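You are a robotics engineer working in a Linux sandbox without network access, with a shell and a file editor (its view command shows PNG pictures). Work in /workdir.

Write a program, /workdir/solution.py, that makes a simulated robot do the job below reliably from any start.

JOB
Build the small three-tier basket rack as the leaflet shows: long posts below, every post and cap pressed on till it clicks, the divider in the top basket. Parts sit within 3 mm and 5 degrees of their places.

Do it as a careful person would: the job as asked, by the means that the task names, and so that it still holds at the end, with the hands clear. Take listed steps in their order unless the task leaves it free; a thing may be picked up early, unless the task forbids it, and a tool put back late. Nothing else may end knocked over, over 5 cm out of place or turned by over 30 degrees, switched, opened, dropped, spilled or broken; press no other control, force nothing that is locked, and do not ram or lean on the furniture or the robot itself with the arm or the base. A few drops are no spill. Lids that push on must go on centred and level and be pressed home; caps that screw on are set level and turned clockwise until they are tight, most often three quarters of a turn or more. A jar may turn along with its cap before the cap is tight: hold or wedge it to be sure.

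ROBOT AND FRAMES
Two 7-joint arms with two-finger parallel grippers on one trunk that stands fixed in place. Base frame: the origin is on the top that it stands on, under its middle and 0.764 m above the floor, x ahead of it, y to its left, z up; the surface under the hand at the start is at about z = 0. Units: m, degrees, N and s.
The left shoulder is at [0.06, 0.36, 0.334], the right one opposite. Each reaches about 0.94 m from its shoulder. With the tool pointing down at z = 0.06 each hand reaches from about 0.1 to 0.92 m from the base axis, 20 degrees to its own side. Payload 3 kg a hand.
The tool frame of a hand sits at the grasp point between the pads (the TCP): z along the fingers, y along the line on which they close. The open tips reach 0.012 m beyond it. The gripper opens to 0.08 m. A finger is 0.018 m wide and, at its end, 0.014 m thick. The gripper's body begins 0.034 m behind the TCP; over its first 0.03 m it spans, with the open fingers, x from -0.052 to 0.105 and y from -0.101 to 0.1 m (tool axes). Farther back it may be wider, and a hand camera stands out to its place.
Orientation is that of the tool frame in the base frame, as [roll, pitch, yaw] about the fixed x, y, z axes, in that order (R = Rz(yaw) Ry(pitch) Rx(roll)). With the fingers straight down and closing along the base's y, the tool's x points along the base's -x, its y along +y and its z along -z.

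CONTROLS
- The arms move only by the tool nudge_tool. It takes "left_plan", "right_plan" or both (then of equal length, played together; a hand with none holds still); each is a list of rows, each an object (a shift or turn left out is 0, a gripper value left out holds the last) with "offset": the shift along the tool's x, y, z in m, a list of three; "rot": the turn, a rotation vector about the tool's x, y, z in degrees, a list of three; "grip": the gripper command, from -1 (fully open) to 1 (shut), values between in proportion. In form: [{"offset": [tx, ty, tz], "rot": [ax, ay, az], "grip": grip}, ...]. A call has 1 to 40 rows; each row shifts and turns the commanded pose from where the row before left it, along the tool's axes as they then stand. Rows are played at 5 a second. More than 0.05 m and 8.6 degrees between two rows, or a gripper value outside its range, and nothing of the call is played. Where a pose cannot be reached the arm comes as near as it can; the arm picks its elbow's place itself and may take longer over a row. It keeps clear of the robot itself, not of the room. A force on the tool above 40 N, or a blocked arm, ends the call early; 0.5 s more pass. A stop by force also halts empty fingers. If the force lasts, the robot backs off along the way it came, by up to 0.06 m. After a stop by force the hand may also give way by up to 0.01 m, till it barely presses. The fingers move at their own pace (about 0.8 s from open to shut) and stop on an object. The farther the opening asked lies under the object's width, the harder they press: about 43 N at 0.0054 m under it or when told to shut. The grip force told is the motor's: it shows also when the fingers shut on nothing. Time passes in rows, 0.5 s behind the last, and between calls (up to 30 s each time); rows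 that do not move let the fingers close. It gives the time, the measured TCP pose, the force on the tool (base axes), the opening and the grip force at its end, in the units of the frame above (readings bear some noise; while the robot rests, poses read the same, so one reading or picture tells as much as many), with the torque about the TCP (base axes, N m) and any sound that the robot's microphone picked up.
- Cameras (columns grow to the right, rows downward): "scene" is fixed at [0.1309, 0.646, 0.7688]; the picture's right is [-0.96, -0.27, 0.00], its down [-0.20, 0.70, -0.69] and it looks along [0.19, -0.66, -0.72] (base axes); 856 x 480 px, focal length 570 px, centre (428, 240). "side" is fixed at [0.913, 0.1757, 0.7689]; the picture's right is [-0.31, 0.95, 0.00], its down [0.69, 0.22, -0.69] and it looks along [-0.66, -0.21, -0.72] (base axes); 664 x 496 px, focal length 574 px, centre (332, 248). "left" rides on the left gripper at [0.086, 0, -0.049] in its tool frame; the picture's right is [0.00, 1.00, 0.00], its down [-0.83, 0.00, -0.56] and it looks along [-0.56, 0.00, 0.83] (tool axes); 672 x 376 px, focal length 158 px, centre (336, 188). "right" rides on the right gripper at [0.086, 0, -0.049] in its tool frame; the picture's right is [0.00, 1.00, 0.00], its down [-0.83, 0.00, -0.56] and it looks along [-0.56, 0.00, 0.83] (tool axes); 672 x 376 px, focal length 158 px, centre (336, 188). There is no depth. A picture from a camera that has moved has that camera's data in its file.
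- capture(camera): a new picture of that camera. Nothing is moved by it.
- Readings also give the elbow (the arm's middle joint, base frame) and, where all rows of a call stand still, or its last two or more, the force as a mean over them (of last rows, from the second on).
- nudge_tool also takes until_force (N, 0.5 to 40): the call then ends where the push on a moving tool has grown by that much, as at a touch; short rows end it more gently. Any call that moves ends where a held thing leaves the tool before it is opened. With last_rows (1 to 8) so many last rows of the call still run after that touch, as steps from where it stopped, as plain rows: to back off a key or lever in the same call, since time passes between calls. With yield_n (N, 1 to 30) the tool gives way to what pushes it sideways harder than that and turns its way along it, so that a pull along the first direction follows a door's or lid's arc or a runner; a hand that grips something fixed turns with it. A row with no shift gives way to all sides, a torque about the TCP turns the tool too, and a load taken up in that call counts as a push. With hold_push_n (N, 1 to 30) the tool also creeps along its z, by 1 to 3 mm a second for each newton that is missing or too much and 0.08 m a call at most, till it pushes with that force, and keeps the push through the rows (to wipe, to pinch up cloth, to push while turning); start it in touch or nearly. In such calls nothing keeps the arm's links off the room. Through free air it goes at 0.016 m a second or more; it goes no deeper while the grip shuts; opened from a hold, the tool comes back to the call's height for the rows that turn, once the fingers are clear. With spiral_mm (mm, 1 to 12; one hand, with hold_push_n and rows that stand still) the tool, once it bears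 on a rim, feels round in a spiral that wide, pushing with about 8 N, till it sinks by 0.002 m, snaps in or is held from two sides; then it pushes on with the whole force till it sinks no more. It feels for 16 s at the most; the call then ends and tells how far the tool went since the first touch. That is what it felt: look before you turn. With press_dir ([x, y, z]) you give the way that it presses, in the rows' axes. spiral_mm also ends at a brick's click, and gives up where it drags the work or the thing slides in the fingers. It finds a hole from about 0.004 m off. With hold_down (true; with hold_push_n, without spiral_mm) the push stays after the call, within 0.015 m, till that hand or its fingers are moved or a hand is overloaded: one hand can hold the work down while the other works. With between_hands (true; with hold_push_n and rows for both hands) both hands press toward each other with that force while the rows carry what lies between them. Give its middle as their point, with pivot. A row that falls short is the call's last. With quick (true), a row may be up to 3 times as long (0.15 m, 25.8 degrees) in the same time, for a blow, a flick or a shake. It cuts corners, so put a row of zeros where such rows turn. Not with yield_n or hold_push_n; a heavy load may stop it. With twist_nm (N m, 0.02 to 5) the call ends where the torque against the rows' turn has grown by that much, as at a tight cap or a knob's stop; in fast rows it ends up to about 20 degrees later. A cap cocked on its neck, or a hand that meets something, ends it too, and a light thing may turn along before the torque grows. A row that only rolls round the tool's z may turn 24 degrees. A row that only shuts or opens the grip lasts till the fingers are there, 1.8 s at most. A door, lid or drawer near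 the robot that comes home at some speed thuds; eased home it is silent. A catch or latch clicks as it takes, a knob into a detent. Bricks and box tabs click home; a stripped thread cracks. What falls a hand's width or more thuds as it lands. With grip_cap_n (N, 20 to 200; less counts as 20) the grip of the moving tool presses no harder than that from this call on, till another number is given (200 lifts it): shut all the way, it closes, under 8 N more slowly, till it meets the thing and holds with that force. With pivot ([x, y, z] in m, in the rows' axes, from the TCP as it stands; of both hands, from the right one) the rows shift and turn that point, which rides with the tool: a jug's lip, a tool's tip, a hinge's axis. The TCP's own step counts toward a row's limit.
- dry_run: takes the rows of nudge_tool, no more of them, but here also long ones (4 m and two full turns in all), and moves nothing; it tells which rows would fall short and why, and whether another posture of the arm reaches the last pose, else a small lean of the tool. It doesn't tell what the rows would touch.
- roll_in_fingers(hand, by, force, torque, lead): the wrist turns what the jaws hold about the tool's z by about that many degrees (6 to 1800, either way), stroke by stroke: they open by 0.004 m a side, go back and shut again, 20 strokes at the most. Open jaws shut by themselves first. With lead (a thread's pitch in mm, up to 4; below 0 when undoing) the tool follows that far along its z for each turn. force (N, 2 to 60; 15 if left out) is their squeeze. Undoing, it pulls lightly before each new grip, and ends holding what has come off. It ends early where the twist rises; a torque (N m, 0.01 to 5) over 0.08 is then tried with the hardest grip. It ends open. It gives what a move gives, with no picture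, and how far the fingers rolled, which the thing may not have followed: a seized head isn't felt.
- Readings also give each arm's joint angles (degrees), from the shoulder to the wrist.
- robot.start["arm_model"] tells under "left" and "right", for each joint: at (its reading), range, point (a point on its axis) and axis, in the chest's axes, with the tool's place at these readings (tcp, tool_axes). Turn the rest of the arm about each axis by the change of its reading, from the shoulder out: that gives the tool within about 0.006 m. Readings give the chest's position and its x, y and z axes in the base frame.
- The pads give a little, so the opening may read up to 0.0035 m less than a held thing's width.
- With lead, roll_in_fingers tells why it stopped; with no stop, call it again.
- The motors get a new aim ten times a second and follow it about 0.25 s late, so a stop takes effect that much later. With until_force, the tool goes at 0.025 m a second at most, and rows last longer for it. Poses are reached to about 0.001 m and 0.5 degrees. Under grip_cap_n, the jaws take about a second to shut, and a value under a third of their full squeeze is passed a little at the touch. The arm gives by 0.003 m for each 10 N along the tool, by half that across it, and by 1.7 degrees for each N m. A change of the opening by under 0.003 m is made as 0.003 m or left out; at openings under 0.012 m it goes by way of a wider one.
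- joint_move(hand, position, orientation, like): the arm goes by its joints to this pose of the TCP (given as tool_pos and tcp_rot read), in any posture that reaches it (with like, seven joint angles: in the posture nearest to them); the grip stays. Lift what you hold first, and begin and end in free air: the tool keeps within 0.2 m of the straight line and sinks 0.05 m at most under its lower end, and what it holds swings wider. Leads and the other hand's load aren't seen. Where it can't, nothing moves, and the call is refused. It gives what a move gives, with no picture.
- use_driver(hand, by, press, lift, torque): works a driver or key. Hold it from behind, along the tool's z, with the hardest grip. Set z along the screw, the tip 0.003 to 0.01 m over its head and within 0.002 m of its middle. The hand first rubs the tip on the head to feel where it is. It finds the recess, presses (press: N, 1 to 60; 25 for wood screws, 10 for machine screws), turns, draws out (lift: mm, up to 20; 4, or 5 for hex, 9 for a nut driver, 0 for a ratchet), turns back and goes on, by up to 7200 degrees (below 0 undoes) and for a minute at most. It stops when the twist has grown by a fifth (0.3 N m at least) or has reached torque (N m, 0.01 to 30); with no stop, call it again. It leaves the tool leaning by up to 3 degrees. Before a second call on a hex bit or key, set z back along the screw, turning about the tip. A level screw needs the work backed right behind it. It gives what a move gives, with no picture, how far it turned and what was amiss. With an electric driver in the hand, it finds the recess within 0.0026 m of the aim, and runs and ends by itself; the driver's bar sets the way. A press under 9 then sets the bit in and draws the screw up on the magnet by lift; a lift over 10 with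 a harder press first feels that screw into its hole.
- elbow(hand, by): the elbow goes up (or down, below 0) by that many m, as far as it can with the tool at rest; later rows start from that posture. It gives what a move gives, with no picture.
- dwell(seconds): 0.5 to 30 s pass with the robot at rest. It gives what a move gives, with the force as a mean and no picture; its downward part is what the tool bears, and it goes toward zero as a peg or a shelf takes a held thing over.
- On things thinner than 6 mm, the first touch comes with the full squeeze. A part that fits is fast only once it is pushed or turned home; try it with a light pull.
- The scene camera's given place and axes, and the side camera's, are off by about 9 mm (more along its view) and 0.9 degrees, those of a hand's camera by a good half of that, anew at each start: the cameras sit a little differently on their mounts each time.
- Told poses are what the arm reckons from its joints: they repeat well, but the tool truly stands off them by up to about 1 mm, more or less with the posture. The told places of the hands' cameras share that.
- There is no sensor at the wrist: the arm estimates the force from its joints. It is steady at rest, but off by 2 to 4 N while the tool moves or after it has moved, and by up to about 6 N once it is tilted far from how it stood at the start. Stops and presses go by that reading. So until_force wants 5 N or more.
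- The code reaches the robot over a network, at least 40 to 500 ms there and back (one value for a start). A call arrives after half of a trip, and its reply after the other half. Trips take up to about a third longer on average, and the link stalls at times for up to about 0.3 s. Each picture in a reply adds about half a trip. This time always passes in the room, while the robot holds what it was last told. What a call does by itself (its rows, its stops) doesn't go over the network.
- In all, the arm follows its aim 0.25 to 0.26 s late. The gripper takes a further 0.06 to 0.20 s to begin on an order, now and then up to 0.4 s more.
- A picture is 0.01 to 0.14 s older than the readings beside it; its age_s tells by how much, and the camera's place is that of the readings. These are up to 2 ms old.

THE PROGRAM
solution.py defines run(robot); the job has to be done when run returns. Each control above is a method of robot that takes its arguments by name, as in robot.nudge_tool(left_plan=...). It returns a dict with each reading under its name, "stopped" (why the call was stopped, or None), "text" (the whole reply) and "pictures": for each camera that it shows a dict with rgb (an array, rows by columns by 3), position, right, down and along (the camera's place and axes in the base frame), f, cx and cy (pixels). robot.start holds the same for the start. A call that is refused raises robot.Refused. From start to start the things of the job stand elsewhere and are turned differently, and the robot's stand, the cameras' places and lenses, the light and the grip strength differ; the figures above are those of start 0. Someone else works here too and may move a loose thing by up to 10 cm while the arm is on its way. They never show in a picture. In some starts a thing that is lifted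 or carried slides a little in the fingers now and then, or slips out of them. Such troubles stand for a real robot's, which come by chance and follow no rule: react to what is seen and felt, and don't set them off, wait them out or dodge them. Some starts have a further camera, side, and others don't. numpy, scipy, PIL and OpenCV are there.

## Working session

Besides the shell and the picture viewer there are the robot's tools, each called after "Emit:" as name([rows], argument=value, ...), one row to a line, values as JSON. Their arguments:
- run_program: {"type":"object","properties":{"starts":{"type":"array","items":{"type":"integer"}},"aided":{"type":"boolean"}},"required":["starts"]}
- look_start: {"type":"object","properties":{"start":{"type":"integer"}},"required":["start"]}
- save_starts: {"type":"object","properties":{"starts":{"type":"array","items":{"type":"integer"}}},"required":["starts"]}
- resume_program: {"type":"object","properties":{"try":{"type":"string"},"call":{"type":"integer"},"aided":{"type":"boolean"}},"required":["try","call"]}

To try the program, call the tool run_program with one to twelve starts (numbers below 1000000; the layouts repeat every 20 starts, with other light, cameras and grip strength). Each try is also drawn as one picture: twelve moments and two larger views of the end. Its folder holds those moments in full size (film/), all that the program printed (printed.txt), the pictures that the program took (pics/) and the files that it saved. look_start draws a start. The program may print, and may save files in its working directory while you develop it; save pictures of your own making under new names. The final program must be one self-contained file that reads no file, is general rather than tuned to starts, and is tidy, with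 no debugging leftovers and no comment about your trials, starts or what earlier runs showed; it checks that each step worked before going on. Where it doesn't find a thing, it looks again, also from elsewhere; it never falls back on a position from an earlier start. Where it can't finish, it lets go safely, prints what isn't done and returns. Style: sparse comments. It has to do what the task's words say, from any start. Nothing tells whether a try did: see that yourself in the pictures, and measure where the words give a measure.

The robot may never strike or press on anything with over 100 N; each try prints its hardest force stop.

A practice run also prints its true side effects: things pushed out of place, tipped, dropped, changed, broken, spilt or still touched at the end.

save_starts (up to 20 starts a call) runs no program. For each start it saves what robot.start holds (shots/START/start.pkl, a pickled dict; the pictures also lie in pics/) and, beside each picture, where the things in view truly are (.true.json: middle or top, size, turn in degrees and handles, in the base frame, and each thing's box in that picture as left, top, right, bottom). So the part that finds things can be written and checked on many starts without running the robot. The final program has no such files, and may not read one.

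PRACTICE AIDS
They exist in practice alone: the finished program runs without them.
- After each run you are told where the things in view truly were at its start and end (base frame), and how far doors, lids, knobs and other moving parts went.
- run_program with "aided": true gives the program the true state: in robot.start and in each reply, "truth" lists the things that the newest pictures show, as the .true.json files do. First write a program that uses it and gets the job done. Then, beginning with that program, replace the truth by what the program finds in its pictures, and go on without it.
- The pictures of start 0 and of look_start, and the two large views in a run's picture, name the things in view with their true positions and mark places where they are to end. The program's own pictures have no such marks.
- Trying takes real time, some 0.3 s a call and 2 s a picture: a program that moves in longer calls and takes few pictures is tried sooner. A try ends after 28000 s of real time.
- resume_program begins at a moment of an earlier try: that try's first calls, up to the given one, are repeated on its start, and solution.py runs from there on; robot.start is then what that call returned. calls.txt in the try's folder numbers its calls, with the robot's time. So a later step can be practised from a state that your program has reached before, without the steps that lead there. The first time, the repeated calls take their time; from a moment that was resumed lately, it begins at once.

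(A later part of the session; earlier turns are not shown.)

```bash
cd /workdir && cat src/d_arm.py src/e_plan.py
```

```text
class Arm:
    def __init__(self, link, name):
        self.link, self.name = link, name
        self.side = 1 if name == 'left' else -1
        self.camera = Camera()
        start = link.reply
        model = start['arm_model'][name]
        chest = pose(start['chest position'], np.array(start['chest axes']).T)
        self.zero, self.range = np.array(model['at']), np.array(model['range'])
        self.points, self.axes = apply(chest, model['point']), unit(np.array(model['axis']) @ chest[:3, :3].T)
        self.tip = chest @ pose(model['tcp'], np.array(model['tool_axes']).T)
        self.bias = np.zeros(3)
        self.aim = self.T

    def reading(self, key):
        return self.link.reply[f'{self.name}_{key}']

    @property
    def T(self):
        return pose(self.bias + self.reading('tool_pos'), turn('xyz', self.reading('tcp_rot')))

    @property
    def joints(self):
        return np.array(self.reading('joint angles'))

    @property
    def opening(self):
        return self.reading('gripper_width')

    @property
    def push(self):
        return self.reading('ft_force')[2]

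    def forward(self, q):
        """Joint points, joint axes and tool poses for many postures at once."""
        R, p = np.tile(np.eye(3), (len(q), 1, 1)), np.zeros((len(q), 3))
        points, axes = [], []
        for point, axis, angle in zip(self.points, self.axes, np.radians(q - self.zero).T):
            points.append(R @ point + p)
            axes.append(R @ axis)
            R = R @ Rotation.from_rotvec(angle[:, None] * axis).as_matrix()
            p = points[-1] - R @ point
        return np.stack(points, 1), np.stack(axes, 1), R @ self.tip[:3, 3] + p, R @ self.tip[:3, :3]

    def solve(self, poses, seed=None):
        """Elbow-up postures for many tool poses, the joints' points and axes, and the room (degrees) to the stops."""
        poses = np.asarray(poses)
        q = np.tile([0.0, -10.0, 0.0, 135.0, 0.0, 55.0, 0.0], (len(poses), 1))
        outward = poses[:, :3, 3] - self.points[0]
        bearing = np.degrees(np.arctan2(outward[:, 1], outward[:, 0]))
        q[:, 0], q[:, 2] = -self.side * 0.75 * bearing, -self.side * 0.25 * bearing
        yaw = np.degrees(np.arctan2(-poses[:, 0, 1], poses[:, 1, 1]))
        middle = self.range[6].mean()
        q[:, 6] = (self.side * (yaw - bearing) - middle + 180) % 360 - 180 + middle
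        if seed is not None:
            q[:] = seed
        for _ in range(12):
            points, axes, p, R = self.forward(q)
            error = np.c_[poses[:, :3, 3] - p,
                          0.3 * Rotation.from_matrix(poses[:, :3, :3] @ R.transpose(0, 2, 1)).as_rotvec()]
            J = np.concatenate([np.cross(axes, p[:, None] - points), 0.3 * axes], 2)
            step = J @ np.linalg.solve(J.transpose(0, 2, 1) @ J + 1e-4 * np.eye(6), error[..., None])
            q += np.clip(np.degrees(step[..., 0]), -20, 20)
        room = np.minimum(q - self.range[:, 0], self.range[:, 1] - q).min(1)
        return q, points, axes, np.where(np.linalg.norm(error, axis=1) < 0.002, room, -90.0)

    def balls(self, joints, axes):
        """The middles of balls that cover the wrist and the forearm, whose end juts out to the inner side."""
        wrist, back, inward = joints[:, 4], joints[:, 3] - joints[:, 4], -self.side * axes[:, 5]
        heel = joints[:, 6] + axes[:, 6] * ((wrist - joints[:, 6]) * axes[:, 6]).sum(1, keepdims=True)
        forearm = [(0, 0), (0, 0.04), (0, 0.08), (0.18, 0.065), (0.18, 0.02), (0.36, 0.035), (0.55, 0), (0.75, 0), (1, 0)]
        return np.stack([wrist + back * s + inward * d for s, d in forearm]
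                        + [(wrist + heel) / 2, heel, (heel + joints[:, 6]) / 2, joints[:, 6]], 1)

    def skin(self, T):
        """Points on the hand, the wrist and the forearm, with the tool at T."""
        ball = np.array(lathe([(0.06 * np.cos(a), 0.06 * np.sin(a)) for a in np.linspace(-1.3, 1.3, 7)], sides=14))
        hand = np.vstack([Solid(box(*b), 0.01).edges[:, 0] for b in HAND])
        return np.vstack([apply(T, hand)] + [ball + middle for middle in self.balls(*self.solve([T])[1:3])[0]])

    def between(self, A, B):
        """Tool poses from A to B, turning about the vertical the way that the wrist allows."""
        twist = Rotation.from_matrix(B[:3, :3] @ A[:3, :3].T).as_quat()
        yaw = (np.degrees(2 * np.arctan2(twist[2], twist[3])) + 180) % 360 - 180
        if abs(yaw) > 20:
            q = self.solve([A, B])[0]
            wanted = self.side * (q[1] - q[0]) @ np.array([-1, 0, -1, 0, 0, 0, 1])
            yaw += 360 * round((wanted - yaw) / 360)
        rest = Rotation.from_matrix(turn('z', -yaw) @ B[:3, :3] @ A[:3, :3].T).as_rotvec()
        shift = B[:3, 3] - A[:3, 3]
        n = int(max(np.linalg.norm(shift) / 0.035, (abs(yaw) + np.degrees(np.linalg.norm(rest))) / 8)) + 1
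        return [pose(A[:3, 3] + shift * s, turn('z', yaw * s) @ Rotation.from_rotvec(rest * s).as_matrix() @ A[:3, :3])
                for s in np.arange(1, n + 1) / n]

    def rows(self, poses):
        rows = []
        for A, B in zip([self.aim] + poses, poses):
            step = inverse(A) @ B
            rows.append({'offset': step[:3, 3].tolist(),
                         'rot': Rotation.from_matrix(step[:3, :3]).as_rotvec(degrees=True).tolist()})
        return rows

    def play(self, poses, opening=None, **options):
        """Runs through the poses; False where the arm was stopped."""
        start = self.aim
        for i in range(0, len(poses), 40):
            rows = self.rows(poses[i:i + 40])
            if opening is not None:
                rows[0]['grip'] = float(np.clip(1 - opening / 0.04, -1, 1))
            reply = self.link.call('nudge_tool', **{f'{self.name}_plan': rows}, **options)
            self.aim = poses[i:i + 40][-1]
            if 'leant on' in reply['text'] and poses[-1][2, 3] <= start[2, 3]:
                self.aim = self.T
                raise Trouble(f'the {self.name} arm touched something')
            if reply['stopped']:
                self.aim = self.T
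                return False
        return True

    def line(self, goal, step=0.035, **options):
        error = difference(goal, self.aim)
        n = int(max(np.linalg.norm(error[:3]) / step, np.degrees(np.linalg.norm(error[3:])) / 8)) + 1
        return self.play([displaced(self.aim, error * s) for s in np.arange(1, n + 1) / n], **options)

    def move(self, goal, **options):
        """Moves straight through free air."""
        if not self.play(self.between(self.aim, goal) + [goal], **options):
            raise Trouble(f'{self.name} arm: {self.link.reply["stopped"]}')
        error = difference(goal, self.T)
        if np.linalg.norm(error[:3]) > 0.003 or np.linalg.norm(error[3:]) > 0.02:
            self.aim = self.T
            if np.linalg.norm(error[:3]) > 0.015 or np.linalg.norm(error[3:]) > 0.1 or not self.line(goal):
                raise Trouble(f'the {self.name} arm falls short')

    def cross(self, goal, **options):
        """A long move, in stages; the elbow wanders on the way and is brought back after each."""
        poses = self.between(self.aim, goal)
        for stage in np.array_split(np.arange(len(poses)), len(poses) // 14 + 1):
            self.move(poses[stage[-1]], **options)
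            self.take_posture(self.solve([self.T])[0][0])

    def take_posture(self, joints):
        if abs(joints - self.joints).max() > 8:
            reply = self.link.call('joint_move', hand=self.name, position=list(self.reading('tool_pos')),
                                   orientation=list(self.reading('tcp_rot')), like=list(map(float, joints)))
            self.aim = self.T
            if reply['stopped']:
                raise Trouble(f'{self.name} arm: {reply["stopped"]}')

    def settle(self, goal, within):
        """Steers to the goal, making up for the joints' friction."""
        free = self.push
        for gain in (1.0, 1.0, 0.8, 0.6, 0.8, 0.6, 0.8):
            error = difference(goal, self.T)
            if np.linalg.norm(error * (1, 1, 0.4, 0.05, 0.05, 0.05)) < within:
                break
            if not self.line(displaced(self.aim, error * gain), step=0.015) or self.push > free + 8:
                raise Trouble(f'the {self.name} hand met something')

    def sink(self, depth, force, step=0.004):
        """Goes straight down till it meets that force; False if it does."""
        return self.line(raised(self.aim, -depth), step=step, until_force=force)

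    def rise(self, height, step=0.012):
        goal = raised(self.aim, height)
        if not any(self.line(goal, step=step) for _ in range(3)):
            raise Trouble(f'the {self.name} hand is caught')

    def ease(self):
        """Takes the push off without leaving the spot."""
        self.line(displaced(self.aim, difference(self.T, self.aim) * 0.9), step=0.02)

    def press(self, most, travel):
        """Pushes straight down, harder and harder, till there is a click; False if none comes."""
        start, clicks = self.T, self.link.clicks
        while self.link.clicks == clicks and self.push < most and self.T[2, 3] > start[2, 3] - travel:
            # The arm gives sideways under load, which would tip the rack.
            steady = displaced(self.aim, difference(start, self.T) * (1, 1, 0, 1, 1, 1))
            if not self.line(raised(steady, -0.0014 if self.push < most - 8 else -0.0008)):
                break
        return self.link.clicks > clicks

    def grip(self, opening):
        return self.play([self.aim], opening)

    def look(self):
        """Takes a picture, and from then on reckons the tool's place as the camera does."""
        view = View(self.link.robot.capture(camera=self.name)['pictures'][self.name], self.camera, self.opening)
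        change = view.tool[:3, 3] - self.T[:3, 3]
        self.bias, self.aim = self.bias + change, shifted(self.aim, change)
        return view


class Link:
    """The robot, its latest readings, and the clicks it has heard."""

    def __init__(self, robot):
        self.robot, self.reply, self.clicks = robot, robot.start, 0

    def call(self, control, **arguments):
        self.reply = getattr(self.robot, control)(**arguments)
        self.clicks += any(line.startswith('heard') and ('snap' in line or 'click' in line)
                           for line in self.reply['text'].splitlines())
        return self.reply


OPENING = {'long post': 0.032, 'short post': 0.032, 'cap': 0.027, 'basket': 0.030, 'divider': 0.016}
EASY, TIGHT = 2.3, 3.0
OVER_LOOSE = 0.125


def places():
    """The leaflet's steps: each kind with its places, as seen from the footed basket."""
    steps, z = [], 0.0
    for post in ('long post', 'short post'):
        steps.append((post, [pose((*c, z)) for c in CORNERS]))
        z += LENGTH[post] - SPIGOT + BOSS
        steps.append(('basket', [pose((0, 0, z))]))
    steps.append(('cap', [pose((*c, z)) for c in CORNERS]))
    return steps + [('divider', [pose((0, 0, z - BASKET_HEIGHT + FLOOR), turn('z', 90))])]


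def spins(kind):
    """The turns about its own axis that leave a part as it was."""
    return [pose(rotation=turn('z', yaw)) for yaw in range(0, 360, 10 if kind in ROUND else 180)]


def grasps(kind, light=False):
    """Tool poses in the part's axes, each with its drawback. Light ones will carry a cap but not press it."""
    if kind == 'basket':
        return [(pose((x, 0.0635, 0.001), turn('x', -WALL_SLOPE) @ pointing(yaw, pitch)), abs(x) * 20 + abs(pitch) / 10)
                for x in (0, -0.025, 0.025) for yaw in (0, 180) for pitch in (0, -15, 15)]
    if kind == 'divider':
        return [(pose((x, 0, 0.052 - abs(x) / 2.5), pointing(0, pitch)), abs(x) * 30 + abs(pitch) / 30)
                for x in (0, -0.03, 0.03) for pitch in range(-40, 41, 5)]
    pitches = (0, -10, 10, -20, 20, -30, 30, -45, 45, -60, 60)
    if kind != 'cap':
        return [(pose((0, 0, LENGTH[kind] - 0.028), pointing(0, pitch)), abs(pitch) / 20) for pitch in pitches]
    ways = product((0.0025, 0.006, 0.009), pitches[:6], (0, -12, 12)) if light else product([0.0025], pitches, [0])
    return [(pose((0, 0, tips + np.radians(abs(pitch)) * 0.009 + 0.012 * np.cos(np.radians(pitch))),
                  pointing(0, pitch, roll)), abs(pitch) / 20 + abs(roll) / 8 + (tips - 0.0025) * 100)
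            for tips, pitch, roll in ways]


def centred(kind, hold):
    """Where the shutting jaws bring a part that lies so in the tool's axes."""
    if kind == 'basket':
        return hold
    axis = hold[:3, 2] * (1, 0, 1) if kind in ROUND else np.array([0, np.sign(hold[1, 1]), 0])
    swing = Rotation.align_vectors([axis], [hold[:3, 2 if kind in ROUND else 1]])[0].as_matrix()
    touched = hold[:3, 3] - hold[:3, 2] * (hold[:3, 2] @ (hold[:3, 3] - UP * 0.004))
    return pose(touched * (1, 0, 1) + swing @ (hold[:3, 3] - touched), swing @ hold[:3, :3])


def gap_to_boxes(points, boxes):
    low, high = np.array(boxes).transpose(1, 0, 2)[:, :, None]
    outside = np.maximum(np.maximum(low - points, points - high), 0)
    return np.sqrt((outside ** 2).sum(2).min(initial=1.0))


def pinch(gap, least, ample):
    """0 with ample room, 1 with the least that will do, inf with less."""
    return np.where(gap < least, np.inf, np.clip((ample - gap) / (ample - least), 0, 1) ** 2)


def column(y):
    """Points round an arm's foot and shoulder, as far out as the other hand has to stay."""
    foot = lathe([(0.09, z) for z in np.arange(0.01, 0.24, 0.02)], sides=40)
    shoulder = np.array(lathe([(0.1, z) for z in np.arange(0.25, 0.46, 0.02)], sides=48)) * (1, 1.4, 1)
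    return np.vstack([foot, shoulder]) + (0.06, y, 0)


COLUMNS = np.vstack([column(0.36), column(-0.36)])


class Room:
    """What an arm has to keep clear of: the parts, the board, what stands round it, and poses that have failed."""

    def __init__(self, board, parts, more=(), shunned=()):
        self.board, self.shunned = board, shunned
        points = np.vstack([apply(p.T, p.shape.skin) for p in parts] + [board.top[:1], *more])
        self.tree, self.points = cKDTree(points), np.vstack([points, COLUMNS[COLUMNS[:, 0] > 0.06]])

    def wrist_gap(self, balls):
        gaps = self.tree.query(balls, distance_upper_bound=0.12)[0]
        return np.minimum(gaps, self.board.headroom(balls)[1]).min(1) - 0.054

    def arm_strain(self, arm, poses, spare=0.0, seed=None):
        q, joints, axes, room = arm.solve(poses, seed)
        gap = self.wrist_gap(arm.balls(joints, axes)) - 2 * spare
        return pinch(room, 4, 30) + 2 * pinch(gap, 0.008, 0.045) + ((q[:, 6] - arm.range[6].mean()) / 250) ** 2

    def hand_strain(self, poses, opening, load=None, spare=0.0):
        pieces = [(finger_boxes(opening), 0.001, 0.012), (HAND, 0.003, 0.02)] + ([([load], 0.0, 0.01)] if load else [])
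        cost = np.zeros(len(poses))
        for boxes, least, ample in pieces:
            corners = np.vstack([box(*b) for b in boxes]) @ poses[:, :3, :3].transpose(0, 2, 1) + poses[:, None, :3, 3]
            height, around = self.board.headroom(corners)
            cost += pinch(height.min(1) - spare, least, 2 * least + 1e-4) + pinch(around.min(1) - spare, least, ample)
        for i in np.flatnonzero(np.isfinite(cost)):
            local = apply(inverse(poses[i]), self.points)
            for boxes, least, ample in pieces:
                low, high = np.min(boxes, (0, 1)) - ample - spare, np.max(boxes, (0, 1)) + ample + spare
                near = local[((local > low) & (local < high)).all(1)]
                cost[i] += pinch(gap_to_boxes(near, boxes) - spare, least, ample)
        return cost

    def strain(self, arm, poses, opening, load=None, spare=0.0):
        """How tight each tool pose is, for room and for reach; inf where it will not do."""
        poses = np.asarray(poses)
        cost = self.hand_strain(poses, opening, load, spare)
        open_ = np.isfinite(cost)
        if open_.any():
            cost[open_] += self.arm_strain(arm, poses[open_], spare)
        return cost

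    def easiest(self, arm, poses, opening, extra=0.0):
        """The easiest of the poses that the tool can come straight down to: (strain, index)."""
        poses = np.asarray(poses)
        extra = np.zeros(len(poses)) + extra
        for T in self.shunned:
            near = np.linalg.norm(poses[:, :3, 3] - T[:3, 3], axis=1) < 0.02
            extra += 1.5 * (near & ((poses[:, :3, :3] * T[:3, :3]).sum((1, 2)) > 2.75))
        cost, checked = self.strain(arm, poses, opening) + extra, set()
        while np.isfinite(cost.min()) and cost.argmin() not in checked:
            i = cost.argmin()
            shaft = [raised(poses[i], h) for h in np.arange(0, max(0.28 - poses[i][2, 3], 0.05), 0.02)]
            cost[i] = self.strain(arm, shaft, opening).max() + extra[i]
            checked.add(i)
        return cost.min(), cost.argmin()


Move = namedtuple('Move', 'cost arm part grasp target')


class World:
    """What is known of the parts, and the moves that this allows."""

    def __init__(self, arms):
        self.arms, self.board = arms, None
        self.rack, self.loose, self.to_do, self.shunned, self.holders = [], [], places(), [], []

    @property
    def parts(self):
        return self.rack + self.loose

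    def missing(self):
        return list((Counter(KIT) - Counter(p.kind for p in self.parts)).elements())

    def note_holders(self):
        """The posts and the divider come on little holders, which stay on the board."""
        for part in self.loose:
            if 'post' in part.kind or part.kind == 'divider':
                skin = part.shape.skin
                self.holders.append(apply(part.T, skin[skin[:, 2] < 0.004]) + UP * 0.006)

    def clearance(self):
        """The height above which nothing can be that has been moved or has fallen."""
        return max(p.span[1] for p in self.rack) + 0.1 if self.rack and 'basket' in self.missing() else OVER_LOOSE

    def room(self, without=None, steps=0, more=()):
        """The room as it is, or as it will be so many steps on."""
        built = [Part(kind, self.rack[0].T @ T) for kind, Ts in self.to_do[:steps] for T in Ts if kind != 'cap']
        kinds = [kind for kind, _ in self.to_do]
        gone = set(kinds[:steps]) - set(kinds[steps:])
        parts = [p for p in self.parts if p is not without and p.kind not in gone]
        return Room(self.board, built + parts, [*more, *self.holders], self.shunned)

    @staticmethod
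    def take(room, arm, part, choices):
        """The easiest of these grasps, in any spin: (strain, grasp)."""
        turned = [(spin @ grasp, drawback) for grasp, drawback in choices for spin in spins(part.kind)]
        poses = [part.T @ grasp for grasp, _ in turned]
        slant = np.array([abs(T[2, 1]) - abs(grasp[2, 1]) for T, (grasp, _) in zip(poses, turned)])
        extra = np.array([drawback for _, drawback in turned]) + (np.maximum(slant, 0) / 0.15) ** 2
        cost, i = room.easiest(arm, poses, OPENING[part.kind], extra)
        return cost, turned[i][0]

    def put(self, room, arm, kind, targets, grasp):
        """The easiest way to bring a part so held to one of the targets: (strain, target's index, spin)."""
        choices = list(product(range(len(targets)), spins(kind)))
        poses = np.array([targets[k] @ spin @ grasp for k, spin in choices])
        # The camera sees most of the rack from outside it.
        outward = unit((poses[:, :3, 3] - self.rack[0].middle) * (1, 1, 0))
        cost, i = room.easiest(arm, poses, OPENING[kind], 0.2 * (1 - (poses[:, :3, 0] * outward).sum(1)))
        return (cost, *choices[i])

    def next_move(self, last_arm):
        """The easiest way to bring a part of the present step to one of its open places."""
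        kind, slots = self.to_do[0]
        targets, moves = [self.rack[0].T @ T for T in slots], []
        for arm, part in product(self.arms, [p for p in self.loose if p.kind == kind]):
            room = self.room(part)
            # What stands close to the rack only gets harder to reach, so it goes first.
            bias = 0.4 * (arm is not last_arm) + 8 * np.linalg.norm((part.middle - self.rack[0].middle)[:2])
            for choice in sorted(grasps(kind), key=lambda g: g[1]):
                if bias + choice[1] < min([m.cost for m in moves], default=np.inf):
                    cost, grasp = self.take(room, arm, part, [choice])
                    if np.isfinite(cost):
                        more, k, _ = self.put(room, arm, kind, targets, grasp)
                        moves.append(Move(bias + cost + more, arm, part, grasp, k))
        return min((m for m in moves if np.isfinite(m.cost)), key=lambda m: m.cost, default=None)

    def touch(self, arm, part, more=()):
        """The easiest way to set shut fingertips on a post or cap of the rack: (strain, tool pose)."""
        top, leans = apply(part.T, (0, 0, LENGTH[part.kind])), (0, -10, 10, -20, 20)
        poses = np.array([pose(top - 0.012 * R[:, 2], R) for R in
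                          (pointing(*angles) for angles in product(range(0, 360, 20), leans, leans))])
        outward = unit((top - self.rack[0].middle) * (1, 1, 0))
        drawback = (np.arccos(np.minimum(-poses[:, 2, 2], 1)) / 0.3) ** 2 + 0.6 * (1 - poses[:, :3, 0] @ outward)
        cost, i = self.room(part, more=more).easiest(arm, poses, 0.0, drawback)
        return cost, poses[i]

    def touch_both(self, pair):
        """The easiest way to have a hand on each of two parts: (arm, part, tool pose) for each."""
        ways = []
        for (first, second), (one, other) in product((self.arms, self.arms[::-1]), (pair, pair[::-1])):
            if (one.middle[1] - other.middle[1]) * first.side > -0.03:
                cost, A = self.touch(first, one)
                more, B = self.touch(second, other, [first.skin(A)])
                ways.append((cost + more, [(first, one, A), (second, other, B)]))
        cost, way = min(ways, key=lambda w: w[0])
        return way if np.isfinite(cost) else None

    def reach(self, part, steps, light):
        """How hard a part will be to take so many steps on: (strain, grasp, arm)."""
        room = self.room(part, steps)
        return min(((*self.take(room, arm, part, grasps(part.kind, light)), arm) for arm in self.arms), key=lambda w: w[0])

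    def clearing_move(self):
        """A move that takes a cap away from where the growing rack would shut it in."""
        kinds = [kind for kind, _ in self.to_do]
        if 'cap' not in kinds:
            return None
        # There is most free board, and the rack is still low, just before the short posts go on.
        last, roomy = kinds.index('cap'), max(kinds.index('cap') - 2, 0)
        ways = []
        for cap in (p for p in self.loose if p.kind == 'cap' and p.cleared_at != last):
            in_the_end = self.reach(cap, last, False)[0]
            if in_the_end > (EASY if last else 99):
                cost, grasp, arm = self.reach(cap, 0, True)
                later = self.reach(cap, roomy, True)[0] if roomy else in_the_end
                if np.isfinite(cost) and (not roomy or later > max(cost + 0.7, TIGHT)):
                    ways.append((Move(cost, arm, cap, grasp, None), later))
        for move, later in sorted(ways, key=lambda w: w[0].cost):
            more, spot = self.free_spot(move, roomy or last, light=roomy > 0)
            move.part.cleared_at = last
            if more + 0.3 < later:
                return move._replace(target=spot)
        return None

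    def free_spot(self, move, steps, light):
        """Where on the board a part can be stood now and be taken again so many steps on: (strain, pose)."""
        part, now, later = move.part, self.room(move.part), self.room(move.part, steps)
        cells = GRID[::10, ::10].reshape(-1, 3) + UP * BOARD_Z
        free = (self.board.margin(cells) > 0.018) & (cKDTree(now.points[:, :2]).query(cells[:, :2])[0] > 0.026)
        for basket in (p for p in self.parts if p.shape.pink):
            free &= (abs(apply(inverse(basket.T), cells)[:, :2]) > RIM).any(1)
        cells = cells[free]
        held, best = inverse(centred(part.kind, inverse(move.grasp))), (np.inf, None)
        choices = [g for g in grasps(part.kind, light) if g[1] < 1.2]
        away = np.minimum(np.linalg.norm(cells - self.rack[0].middle, axis=1), 0.27)
        for rank, i in enumerate(np.argsort(np.linalg.norm(cells - part.middle, axis=1) - 6 * away)):
            cost = self.put(now, move.arm, part.kind, [pose(cells[i])], held)[0]
            if cost < best[0]:
                again = min(self.take(later, arm, Part(part.kind, pose(cells[i])), choices)[0] for arm in self.arms)
                if max(cost, again) < best[0] and (light or again < EASY):
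                    best = max(cost, again), pose(cells[i])
            if best[0] < 1.3 + rank / 80:
                break
        return best
```

```bash
cd /workdir && cat src/f_job.py tail.py inj.py e3.py mk.sh sh.sh
```

```text
GRIPPED = {'long post': 0.0148, 'short post': 0.0148, 'cap': 0.0177, 'basket': 0.009, 'divider': 0.003}
ENTRY = {'long post': PEG, 'short post': SPIGOT - BOSS, 'cap': SPIGOT - BOSS, 'basket': SPIGOT, 'divider': 0.030}
SEARCH = [(0, 0), (0, 0), (1.2, 0), (-1.2, 0), (0, 1.0), (0, -1.0), (2.4, 0), (-2.4, 0)]
ATTEMPTS = 4


class Job:
    def __init__(self, robot):
        self.link = Link(robot)
        self.world = World([Arm(self.link, 'left'), Arm(self.link, 'right')])
        self.arm = self.helper = self.held = self.hold = self.errand = self.trying = None

    # Getting about

    def park(self, arm):
        rest = pose((0.40, 0.62 * arm.side, 0.5), pointing(30 * arm.side))
        way = self.route(arm, rest, arm.opening) if self.world.board else None
        arm.move(way[0] if way else raised(arm.aim, max(0.36 - arm.aim[2, 3], 0.001)))
        arm.cross(rest)
        # With the shoulder square, the other hand can come closest to it.
        arm.take_posture(arm.solve([rest], arm.joints + arm.joints[0] * np.array([-1, 0, 1, 0, 0, 0, 0]))[0][0])

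    def use(self, arm):
        """Makes this the working arm, with the other one out of the way."""
        for other in (self.helper, self.arm):
            if other not in (arm, None):
                self.park(other)
        self.arm, self.helper = arm, None

    def load(self):
        """The box round the held part, in the tool's axes."""
        if self.held:
            corners = apply(self.hold, self.held.shape.vertices)
            return corners.min(0), corners.max(0)
        return None

    def route(self, arm, goal, opening):
        """Up, across and down to the goal, by the lowest way that has room; None if there is none."""
        start, load = arm.aim, self.load() if arm is self.arm else None
        room = self.world.room(self.held, more=[a.skin(a.T) for a in (self.arm, self.helper) if a not in (arm, None)])
        under = np.vstack([box(*b) for b in HAND + finger_boxes(opening) + [load] if b])
        step = difference(goal, start)
        if np.linalg.norm(step[:2]) < 0.012 and np.linalg.norm(step[3:]) < 0.15:
            return [goal]
        lowest = self.world.clearance() - min((under @ T[2, :3]).min() for T in (start, goal))
        for z in np.arange(max(min(start[2, 3], goal[2, 3]), lowest), 0.56, 0.025):
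            first, second = (raised(T, max(z - T[2, 3], 0)) for T in (start, goal))
            if np.isfinite(room.strain(arm, arm.between(first, second), opening, load, 0.012)).all():
                return [first, second, goal]
        return None

    def follow(self, way, opening=None):
        for goal, go in zip(way, (self.arm.move, self.arm.cross, self.arm.move)):
            if len(way) == 1 or np.linalg.norm(difference(goal, self.arm.aim)) > 0.002:
                go(goal, opening=opening)

    def travel(self, goal, opening=None):
        way = self.route(self.arm, goal, self.arm.opening if opening is None else opening)
        if way is None:
            raise Trouble(f'no free way for the {self.arm.name} arm')
        self.follow(way, opening)

    # Looking

    def look(self):
        """A picture of the scene. What is in the hand is measured in it first, and then left out."""
        view, part = self.arm.look(), self.held
        if part:
            self.check_grip()
            part.T = view.tool @ self.hold
            fit_held(view, part, self.world.parts)
            self.hold = inverse(view.tool) @ part.T
            view.free *= view.uncovered(part.hulls, 4)
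        return view

    def look_from(self, poses):
        """A picture from the first of the poses that has room; none if none has."""
        opening = self.arm.opening if self.held else 0.08
        strains = self.world.room(self.held).strain(self.arm, poses, opening, self.load(), 0.015)
        for goal, strain in zip(poses, strains):
            way = self.route(self.arm, goal, opening) if strain < 4 and goal[2, 3] > self.world.clearance() else None
            if way:
                self.follow(way, None if self.held else opening)
                return [self.look()]
        return []

    def look_down(self, spot, yaw, pitch=0):
        return self.look_from([pose((*spot[:2], z + 0.08 * bool(self.held)), pointing(yaw, pitch))
                               for z in (0.18, 0.22, 0.27, 0.32, 0.37)])

    def tour(self, arm):
        """Pictures of the board's middle and of the end that is far from this arm, from all sides."""
        self.use(arm)
        far, middle, near = apply(self.world.board.T, [(0.03, -0.22 * arm.side, 0), (0.02, 0, 0), (-0.03, 0, 0)])
        yaws = np.array([30, -90, -210]) * arm.side
        stops = [(far, yaw) for yaw in yaws] + [(middle, yaw) for yaw in yaws[::-1]] + [(middle, 0, 30), (near, 0, -15)]
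        return [view for stop in stops for view in self.look_down(*stop)]

    def first_survey(self):
        """Finds the board and the baskets, and calibrates both hand cameras on them."""
        world, views = self.world, []
        for arm in world.arms:
            self.park(arm)
        self.use(world.arms[0])
        for y in (0.2, 0.0, -0.2):
            self.arm.cross(pose((0.38, y, 0.38), pointing(0, 25)), opening=0.08)
            views.append(self.arm.look())
        learn_wood(self.arm.camera, views)
        world.board = Board(views)
        for arm in world.arms:
            seen = self.tour(arm)
            learn_wood(arm.camera, seen)
            views += seen
        spots = [T for T in basket_spots(views, 0.057) if world.board.margin(T[:3, 3]) > -0.03]
        if len(spots) < 3:
            raise Trouble('not all baskets are in sight')
        baskets, cameras = [Part('basket', T) for T in spots[:3]], [arm.camera for arm in world.arms]
        fit([Body([b], (10, 10, 4, 0.5, 0.5, 5)) for b in baskets], views, baskets, (12, 12, 8, 8, 5, 5, 3, 2), cameras)
        baskets.sort(key=lambda b: -b.T[2, 3])
        baskets = [standing(kind, b.T) for kind, b in zip(('footed basket', 'basket', 'basket'), baskets)]
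        fit([resting(b) for b in baskets], views, baskets, (3, 2, 2), cameras)
        if min(share(baskets, [v for v in views if v.camera is c], baskets) for c in cameras) < 0.55:
            raise Trouble('the hand cameras do not agree about the baskets')
        for view in views:
            view.grade()
        world.board = Board(views)
        world.board.find_leaflet(views, unhidden(views, baskets))
        world.rack, world.loose = baskets[:1], baskets[1:]
        self.update(views)
        world.note_holders()

    def track_rack(self, views, reaches=(5, 3, 2, 2), tilt=0.25):
        """Measures the rack's place; tells how well it shows there."""
        rack = self.world.rack
        level = standing('footed basket', rack[0].T).T @ inverse(rack[0].T)
        for part in rack:
            part.T = level @ part.T
        fit([Body(rack, (4, 4, 0.5 + tilt, tilt, tilt, 2))], views, self.world.parts, reaches)
        return share(rack, views, self.world.parts)

    def update(self, views):
        """Brings what is known of the parts into line with the views."""
        world = self.world
        if not views:
            return
        if self.track_rack(views) < 0.35:
            self.refind_rack(views)
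        scene = [p for p in world.parts if p is not self.held]
        for part in [p for p in world.loose if p is not self.held]:
            close = nearest(views, part.middle, 6)
            fit([resting(part)], close, scene, (4, 2, 2))
            seen, expected = support([part], close, scene)
            if expected > 15 and seen < 0.35 * expected:
                world.loose.remove(part)
        if 'basket' in world.missing():
            for T in basket_spots(views, BOARD_Z + BASKET_HEIGHT, [p for p in world.parts if p.shape.pink]):
                basket = Part('basket', T)
                fit([Body([basket], (10, 10, 3, 2, 2, 5))], views, world.parts, (8, 5, 3, 2))
                if 'basket' in world.missing() and share([basket], views, world.parts) > 0.45:
                    world.loose.append(basket)
        wanted = [kind for kind in world.missing() if kind != 'basket']
        hidden_by = [p for p in world.parts if not p.shape.pink]
        world.loose += find_white(views, world.board, world.parts, hidden_by, wanted)

    def refind_rack(self, views):
        rack = self.world.rack
        top = max((p for p in rack if p.shape.pink), key=lambda p: p.T[2, 3])
        shape, best = [inverse(top.T) @ p.T for p in rack], (0.0, [p.T for p in rack])
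        for spot, spin in product(basket_spots(views, top.T[2, 3]), spins('basket')):
            for part, T in zip(rack, shape):
                part.T = spot @ spin @ T
            self.track_rack(views, reaches=(8, 5, 3, 2))
            moved = difference(rack[0].T, best[1][0])
            sure = share(rack, views, rack) - 0.3 * np.linalg.norm(moved[:2]) - 0.01 * abs(moved[5])
            best = max(best, (sure, [p.T for p in rack]), key=lambda b: b[0])
        for part, T in zip(rack, best[1]):
            part.T = T
        if best[0] < 0.35:
            raise Trouble('the rack is not to be found')

    def survey(self):
        """Looks round from where the hand is, and all over if something is still missing."""
        world = self.world
        if not world.rack:
            return self.first_survey()
        here = apply(world.board.T, np.clip(apply(inverse(world.board.T), self.arm.T[:3, 3]), (-0.03, -0.25, 0), (0.05, 0.25, 0)))
        views = [view for yaw in (30, -90, -210) for view in self.look_down(here, yaw * self.arm.side)]
        self.update(views)
        if world.missing() and not self.held:
            self.update([view for arm in sorted(world.arms, key=lambda a: a is not self.arm) for view in self.tour(arm)])

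    # Taking and setting

    def take(self, move):
        arm, part, world = move.arm, move.part, self.world
        self.use(arm)
        for _ in range(3):
            goal, was = part.T @ move.grasp, part.middle
            self.trying = goal
            self.travel(raised(goal, part.span[1] + 0.026 - goal[2, 3]), OPENING[part.kind])
            view = arm.look()
            fit([resting(part)], [view], world.parts, (6, 4, 2, 2))
            if share([part], [view], world.parts) < 0.3:
                raise Trouble(f'the {part.kind} is no longer where it was')
            if np.linalg.norm(part.middle - was) < 0.004:
                break
        goal = part.T @ move.grasp
        arm.take_posture(arm.solve([arm.T])[0][0])
        arm.settle(raised(goal, arm.T[2, 3] - goal[2, 3] - 0.008), 0.0008)
        if not arm.sink(arm.T[2, 3] - goal[2, 3], 9):
            raise Trouble(f'the fingers met something at the {part.kind}')
        arm.settle(goal, 0.0008)
        arm.grip(0)
        self.held, self.hold = part, centred(part.kind, inverse(arm.T) @ part.T)
        self.check_grip()
        arm.rise(0.03)
        self.check_grip()

    def gripped(self):
        return abs(self.arm.opening - GRIPPED[self.held.kind]) < min(0.003, GRIPPED[self.held.kind] / 2)

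    def check_grip(self):
        if not self.gripped():
            raise Trouble(f'the {self.held.kind} is not in the fingers')

    def let_go(self):
        arm, part = self.arm, self.held
        part.T = arm.T @ self.hold
        arm.ease()
        arm.grip(OPENING[part.kind])
        self.held = None
        arm.rise(part.span[1] + 0.035 - arm.T[2, 3])

    def stand(self, spot):
        """Stands the held part on the board."""
        arm, part, world = self.arm, self.held, self.world
        cost, _, spin = world.put(world.room(part), arm, part.kind, [spot], inverse(self.hold))
        goal = spot @ spin @ inverse(self.hold)
        self.travel(raised(goal, 0.02))
        self.check_grip()
        arm.sink(0.016, 8)
        arm.sink(0.006, 5, step=0.001)
        self.let_go()
        part.T = spot
        view = arm.look()
        fit([resting(part)], [view], world.parts, (6, 4, 2, 2))
        if share([part], [view], world.parts) < 0.3:
            raise Trouble(f'the {part.kind} does not stand where it was put')

    def start_on(self, place):
        """Lowers the held part till it has begun to go onto its place on the rack."""
        arm, part, rack = self.arm, self.held, self.world.rack
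        entry, hides_rack = ENTRY[part.kind], part.kind == 'basket'

        def tool(height):
            return raised(rack[0].T @ place, height) @ inverse(self.hold)

        self.trying = tool(0)
        for offset in SEARCH:
            if hides_rack:
                across = (rack[0].T[:3, 3] - tool(0)[:3, 3]) * (1, 1, 0)
                views = self.look_from([shifted(tool(entry + h), across * k) for k in (1.3, 0.9) for h in (0.06, 0.09)])
            else:
                self.travel(tool(entry + 0.016))
                views = [self.look()]
            clear = self.track_rack(views)
            if views and clear < 0.3:
                raise Trouble('the rack is no longer where it was')
            if hides_rack:
                self.travel(tool(entry + 0.016))
                self.look()
            aside = arm.T[:3, :2] @ offset * (1e-3, 1e-3, 0)
            arm.settle(shifted(tool(entry + 0.010), aside), 0.001)
            arm.settle(shifted(tool(entry + 0.0035), aside), 0.0004)
            free, hold = arm.push, self.hold
            if arm.sink(0.008, 6, step=0.0006) and arm.push < free + 4:
                # On a miss the rack may tip instead of pushing back, so a picture has to confirm it.
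                view = self.look()
                steady = hides_rack or self.track_rack([view], tilt=3) > 0.7 * clear
                off = difference(part.T, rack[0].T @ place)
                if steady and np.linalg.norm(off[:2]) < 0.003 and off[2] < entry - 0.002 and np.linalg.norm(off[3:5]) < 0.04:
                    self.hold = hold
                    return
            self.check_grip()
            arm.rise(0.02, step=0.004)
        raise Trouble(f'the {part.kind} does not go on')

    def mount(self):
        """Brings the held part to one of its open places and pushes it home."""
        arm, part, world = self.arm, self.held, self.world
        kind, slots = world.to_do[0]
        cost, k, spin = world.put(world.room(part), arm, kind, [world.rack[0].T @ T for T in slots], inverse(self.hold))
        clicks = self.link.clicks
        self.start_on(slots[k] @ spin)
        arm.sink(difference(arm.T @ self.hold, world.rack[0].T @ slots[k])[2] + 0.001, 5, step=0.0015)
        # The bare footed basket would tip under a push on one corner; its posts are pressed in pairs.
        if kind in ('short post', 'cap') and self.link.clicks == clicks:
            arm.press(30, 0.004)
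        part.clicked = self.link.clicks > clicks
        self.let_go()
        part.T = world.rack[0].T @ slots.pop(k) @ spin
        world.loose.remove(part)
        world.rack.append(part)
        self.track_rack([arm.look()])

    def press_pair(self, part):
        """Presses a post or cap home while the other hand holds down the opposite corner."""
        world = self.world
        opposite = max((p for p in world.rack if p.kind == part.kind), key=lambda p: np.linalg.norm(p.middle - part.middle))
        touches = world.touch_both([part, opposite])
        if not touches:
            raise Trouble(f'the hands cannot both get at the {part.kind}s')
        for arm, _, goal in sorted(touches, key=lambda t: t[0] is not self.arm):
            if arm is not self.arm:
                self.arm, self.helper = arm, self.arm
            self.trying = goal
            self.travel(raised(goal, 0.02), 0.0)
        for arm, one, goal in touches:
            arm.settle(raised(goal, 0.004), 0.001)
            if arm.sink(0.008, 5, step=0.001) and arm.push < 3:
                raise Trouble(f'the {one.kind} is not under the fingers')
        for arm, one, _ in touches:
            if not one.clicked:
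                one.clicked = arm.press(35, 0.004)
                arm.ease()
        for arm, _, _ in touches:
            arm.rise(0.025)
        self.track_rack([self.look()])
        if not (part.clicked and opposite.clicked):
            raise Trouble(f'a {part.kind} did not click')

    def step(self):
        world = self.world
        kind, slots = world.to_do[0]
        if not slots:
            unclicked = [p for p in world.rack if p.kind in ROUND and not p.clicked]
            return self.press_pair(unclicked[0]) if unclicked else world.to_do.pop(0)
        if not self.held:
            move = world.clearing_move() if len(slots) == len(CORNERS) else None
            self.errand = move or world.next_move(self.arm)
            if not self.errand:
                raise Trouble(f'no {kind} is within reach')
            self.take(self.errand)
        if isinstance(self.errand.target, np.ndarray):
            self.stand(self.errand.target)
        else:
            self.mount()

    def back_off(self):
        if self.held and not self.gripped():
            self.world.loose.remove(self.held)
            self.held = None
        for arm in filter(None, (self.arm, self.helper)):
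            arm.aim = arm.T
            arm.rise(np.clip(0.3 - arm.T[2, 3], 0.02, 0.04))
        if self.arm:
            self.use(self.arm)

    def build(self):
        world, setbacks = self.world, Counter()
        while world.to_do and setbacks[len(world.rack)] < ATTEMPTS:
            try:
                self.back_off()
                self.survey()
                while world.to_do:
                    self.step()
            except (Trouble, self.link.robot.Refused) as trouble:
                print(f'Looking again: {trouble}.')
                setbacks[len(world.rack)] += 1
                if self.trying is not None:
                    world.shunned.append(self.trying)
                self.trying = None
        self.use(None)


def run(robot):
    Job(robot).build()

# ---- development logging (not part of the final program)
import pickle, traceback, time as _time
np.set_printoptions(precision=2, suppress=True, linewidth=200)
_log = []; _views = []; _S = {'n': 0, 'job': None}
def log(*a):
    with open('log.txt', 'a') as f: print(*a, file=f)
def _mm(v): return np.round(np.asarray(v) * 1000, 1)
def _d(A, B):
    d = difference(A, B); return np.r_[d[:3] * 1000, np.degrees(d[3:])].round(1)
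_call = Link.call
def call(self, control, **k):
    r = _call(self, control, **k); _S['n'] += 1
    h = k.get('hand') or ('left' if 'left_plan' in k else 'right' if 'right_plan' in k or not (_S['job'] and getattr(_S['job'], 'arm', None)) else _S['job'].arm.name)
    odd = [l for l in r['text'].splitlines() if ':' not in l or not (l.startswith(('left_', 'right_', 'chest', 'time', 'truth', 'things')))]
    odd = [l for l in odd if 'joints allow' not in l]
    log(f"  #{_S['n']} t{r['time']:.0f} {h[0]}{len(k.get(h + '_plan', [])) or control} {_mm(r[h + '_tool_pos'])} F{np.round(r[h + '_ft_force'], 1)} w{r[h + '_gripper_width'] * 1000:.1f}",
        f"u{k['until_force']}" if 'until_force' in k else '', np.round(r[h + '_joint angles']).astype(int) if (len(k.get(h + '_plan', [])) > 8 or control != 'nudge_tool') and 'until_force' not in k else '', ' | '.join(odd)[:200])
    return r
Link.call = call
_look = Arm.look
def look(self):
    b = self.bias.copy(); rob = self.link.robot; cap = rob.capture; got = []
    class P:
        def capture(s, **k): got.append(cap(**k)); return got[0]
    self.link.robot = P()
    try: v = _look(self)
    finally: self.link.robot = rob
    _S['n'] += 1; v.n = _S['n']; v.hand = self.name; v.truth = got[0].get('truth'); v.opening = self.opening; _S['view'] = v
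    log(f"  #{_S['n']} look {self.name} bias{_mm(self.bias)}")
    return v
Arm.look = look
def _snap(tag):
    j = _S['job']; v = _S.get('view')
    if v is None or j.world.board is None: return
    rec = dict(tag=tag, n=v.n, hand=v.hand, opening=v.opening, seat=v.camera.seat.copy(), wood=v.camera.wood, truth=v.truth, told=v.told,
               parts=[(p.kind, p.T.copy(), 'rack' if p in j.world.rack else 'held' if p is j.held else 'loose') for p in j.world.parts],
               extra=[{k: x for k, x in vars(p).items() if k not in ('kind', 'T', 'shape')} for p in j.world.parts],
               arms=[dict({k: x for k, x in vars(a).items() if k not in ('link', 'camera')}, camera=dict(vars(a.camera))) for a in j.world.arms], arm=j.arm and j.arm.name,
               board=dict(vars(j.world.board)), to_do=[(k, list(T)) for k, T in j.world.to_do], hold=j.hold, calls=_S['n'], holders=j.world.holders)
    with open('snaps.pkl', 'ab') as f: pickle.dump(rec, f)
def restore(robot, rec):
    j = Job.__new__(Job); j.link = Link(robot); arms = []; _S['job'] = j; _S['n'] = rec['calls']
    j.link.call('dwell', seconds=0.5)
    for d in rec['arms']:
        a = Arm.__new__(Arm); vars(a).update(d); a.link = j.link; a.camera = Camera(); vars(a.camera).update(d['camera']); arms.append(a)
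        if a.aim is None: a.aim = a.T
    w = j.world = World(arms); w.board = Board.__new__(Board); vars(w.board).update(rec['board']); w.to_do = rec['to_do']; w.holders = rec['holders']
    j.held = j.helper = j.trying = None; j.errand = Move(0, 0, 0, 0, 0); j.hold = rec['hold']; j.arm = {a.name: a for a in arms}.get(rec['arm'])
    for (k, T, where), extra in zip(rec['parts'], rec['extra']):
        p = Part(k, T); vars(p).update(extra); (w.rack if where == 'rack' else w.loose).append(p)
        if where == 'held': j.held = p
    return j
def _wrap(name, after=None):
    f = getattr(Job, name)
    def g(self, *a, **k):
        _S['job'] = self; t = _time.process_time()
        info = ''
        if a and isinstance(a[0], Move):
            m = a[0]; T = m.part.T @ m.grasp
            info = f'{m.part.kind} {_mm(m.part.middle)} {m.arm.name} cost {m.cost:.1f} yaw {np.degrees(np.arctan2(-T[0, 1], T[1, 1])):.0f} pitch {np.degrees(np.arcsin(-T[2, 0])):.0f}'
        if name != 'sight': log(f'{name} {info}')
        hold = self.hold
        try: r = f(self, *a, **k)
        except Trouble as e:
            log(f'TROUBLE in {name}: {e}'); _snap(name + ' trouble'); raise
        if after: after(self, hold, r)
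        _snap(name)
        return r
    setattr(Job, name, g)
_jlook = Job.look
def jlook(j):
    hold = j.hold; v = _jlook(j)
    if j.held: log(f'  sight hold change {_d(j.hold, hold)}'); _snap('sight')
    return v
Job.look = jlook
_track = Job.track_rack
def track(j, views, *a, **k):
    r = _track(j, views, *a, **k); T = j.world.rack[0].T
    log(f'  rack {_mm(T[:3, 3])} {heading(T):.1f} lean {lean(T):.1f} share {r:.2f} views {len(views)}'); return r
Job.track_rack = track
def _mounted(j, *_):
    v = _S['view']; P = j.world.parts; p = j.world.rack[-1]; q = Part(p.kind, p.T.copy()); Q = [x for x in P if x is not p] + [q]
    fit([Body([q], (2, 2, 3, 3, 3, 2 if p.kind not in ROUND else 0.01))], [v], Q, (4, 2, 2))
    log('  mounted', p.kind, 'clicked', p.clicked, 'off', _d(q.T, p.T), f'share {share([p], [v], P):.2f} rack {_mm(j.world.rack[0].T[:3, 3])} {heading(j.world.rack[0].T):.1f}')
def _listed(j, *_):
    log('  parts', [(p.kind, _mm(p.middle).round().astype(int).tolist(), round(lean(p.T))) for p in j.world.loose], 'missing', j.world.missing())
for _n, _a in (('first_survey', None), ('update', _listed), ('take', None), ('stand', None), ('mount', _mounted), ('let_go', None), ('back_off', None), ('press_pair', None)):
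    if hasattr(Job, _n): _wrap(_n, _a)
_run = run
def run(robot):
    try: experiment(restore(robot, pickle.loads(STATE))) if 'STATE' in globals() else _run(robot)
    except Exception:
        log(traceback.format_exc()); print(traceback.format_exc()[-600:])
    print('cpu', round(_time.process_time()), 'calls', _S['n'])

# ---- development only: let the held part go somewhere on its way
_rng = np.random.default_rng(); _D = {'rows': None}
_call1 = Link.call
def _dropping(self, control, **k):
    j = _S['job']
    key = j and j.arm and f'{j.arm.name}_plan'
    if control != 'nudge_tool' or not j or not j.held or _D['rows'] is None or key not in k or 'until_force' in k or not j.gripped():
        return _call1(self, control, **k)
    rows = k[key]
    if len(rows) <= _D['rows']:
        _D['rows'] -= len(rows); return _call1(self, control, **k)
    n = _D['rows']; _D['rows'] = None
    rows = [dict(r) for r in rows[:n + 3]]; rows[n]['grip'] = float(1 - (GRIPPED[j.held.kind] + 0.012) / 0.04)
    log(f'  note INJECT {j.held.kind}')
    _call1(self, control, **{key: rows})
    self.reply = dict(_call1(self, control, **{key: [{'grip': 1.0}]}), stopped='the held thing left the tool')
    return self.reply
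Link.call = _dropping
def _run(robot):
    j = Job(robot); _S['job'] = j; j.survey(); w = j.world; P = places(); fallen = []
    for kind, step in (('long post', 0), ('long post', 0), ('cap', 4), ('short post', 2), ('short post', 2), ('cap', 4), ('divider', 5), ('cap', 4), ('basket', 1)):
        try:
            w.to_do = [P[step]]; m = w.next_move(j.arm)
            if not m: log('no move', kind); continue
            j.take(m); _D['rows'] = int(_rng.integers(1, 16))
            _, k, spin = w.put(w.room(m.part), j.arm, kind, [w.rack[0].T @ T for T in P[step][1]], inverse(j.hold))
            j.travel(raised(w.rack[0].T @ P[step][1][k] @ spin, ENTRY[kind] + 0.016) @ inverse(j.hold))
            _D['rows'] = 0; j.arm.move(raised(j.arm.aim, 0.001))
        except Trouble as e:
            log('  note', e)
        at = j.arm.T[:3, 3]; j.back_off(); r = robot.dwell(seconds=3); _S['n'] += 1
        print(kind, 'let go near', _mm(at).round())
    w.to_do = P; n = _S['n']
    views = [v for arm in w.arms for v in j.tour(arm)]
    truth = {(t['name'], tuple(t['centre'])): t for v in views for t in v.truth or ()}
    _snap('final'); pickle.dump((n, list(truth.values())), open('truth.pkl', 'wb'))
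#!/bin/sh
cd /workdir; cat src/*.py tail.py $@ > solution.py; python3 -m py_compile solution.py && echo built
show () 
{ 
    awk -v a=$2 -v b=$3 '{ if (match($0,/^  #[0-9]+/)) n=substr($0,4,RLENGTH-3)+0; if (n>=a && n<=b) print }' runs/$1/log.txt | grep -v '#.* look ' | cut -c1-${4:-190}
}
```

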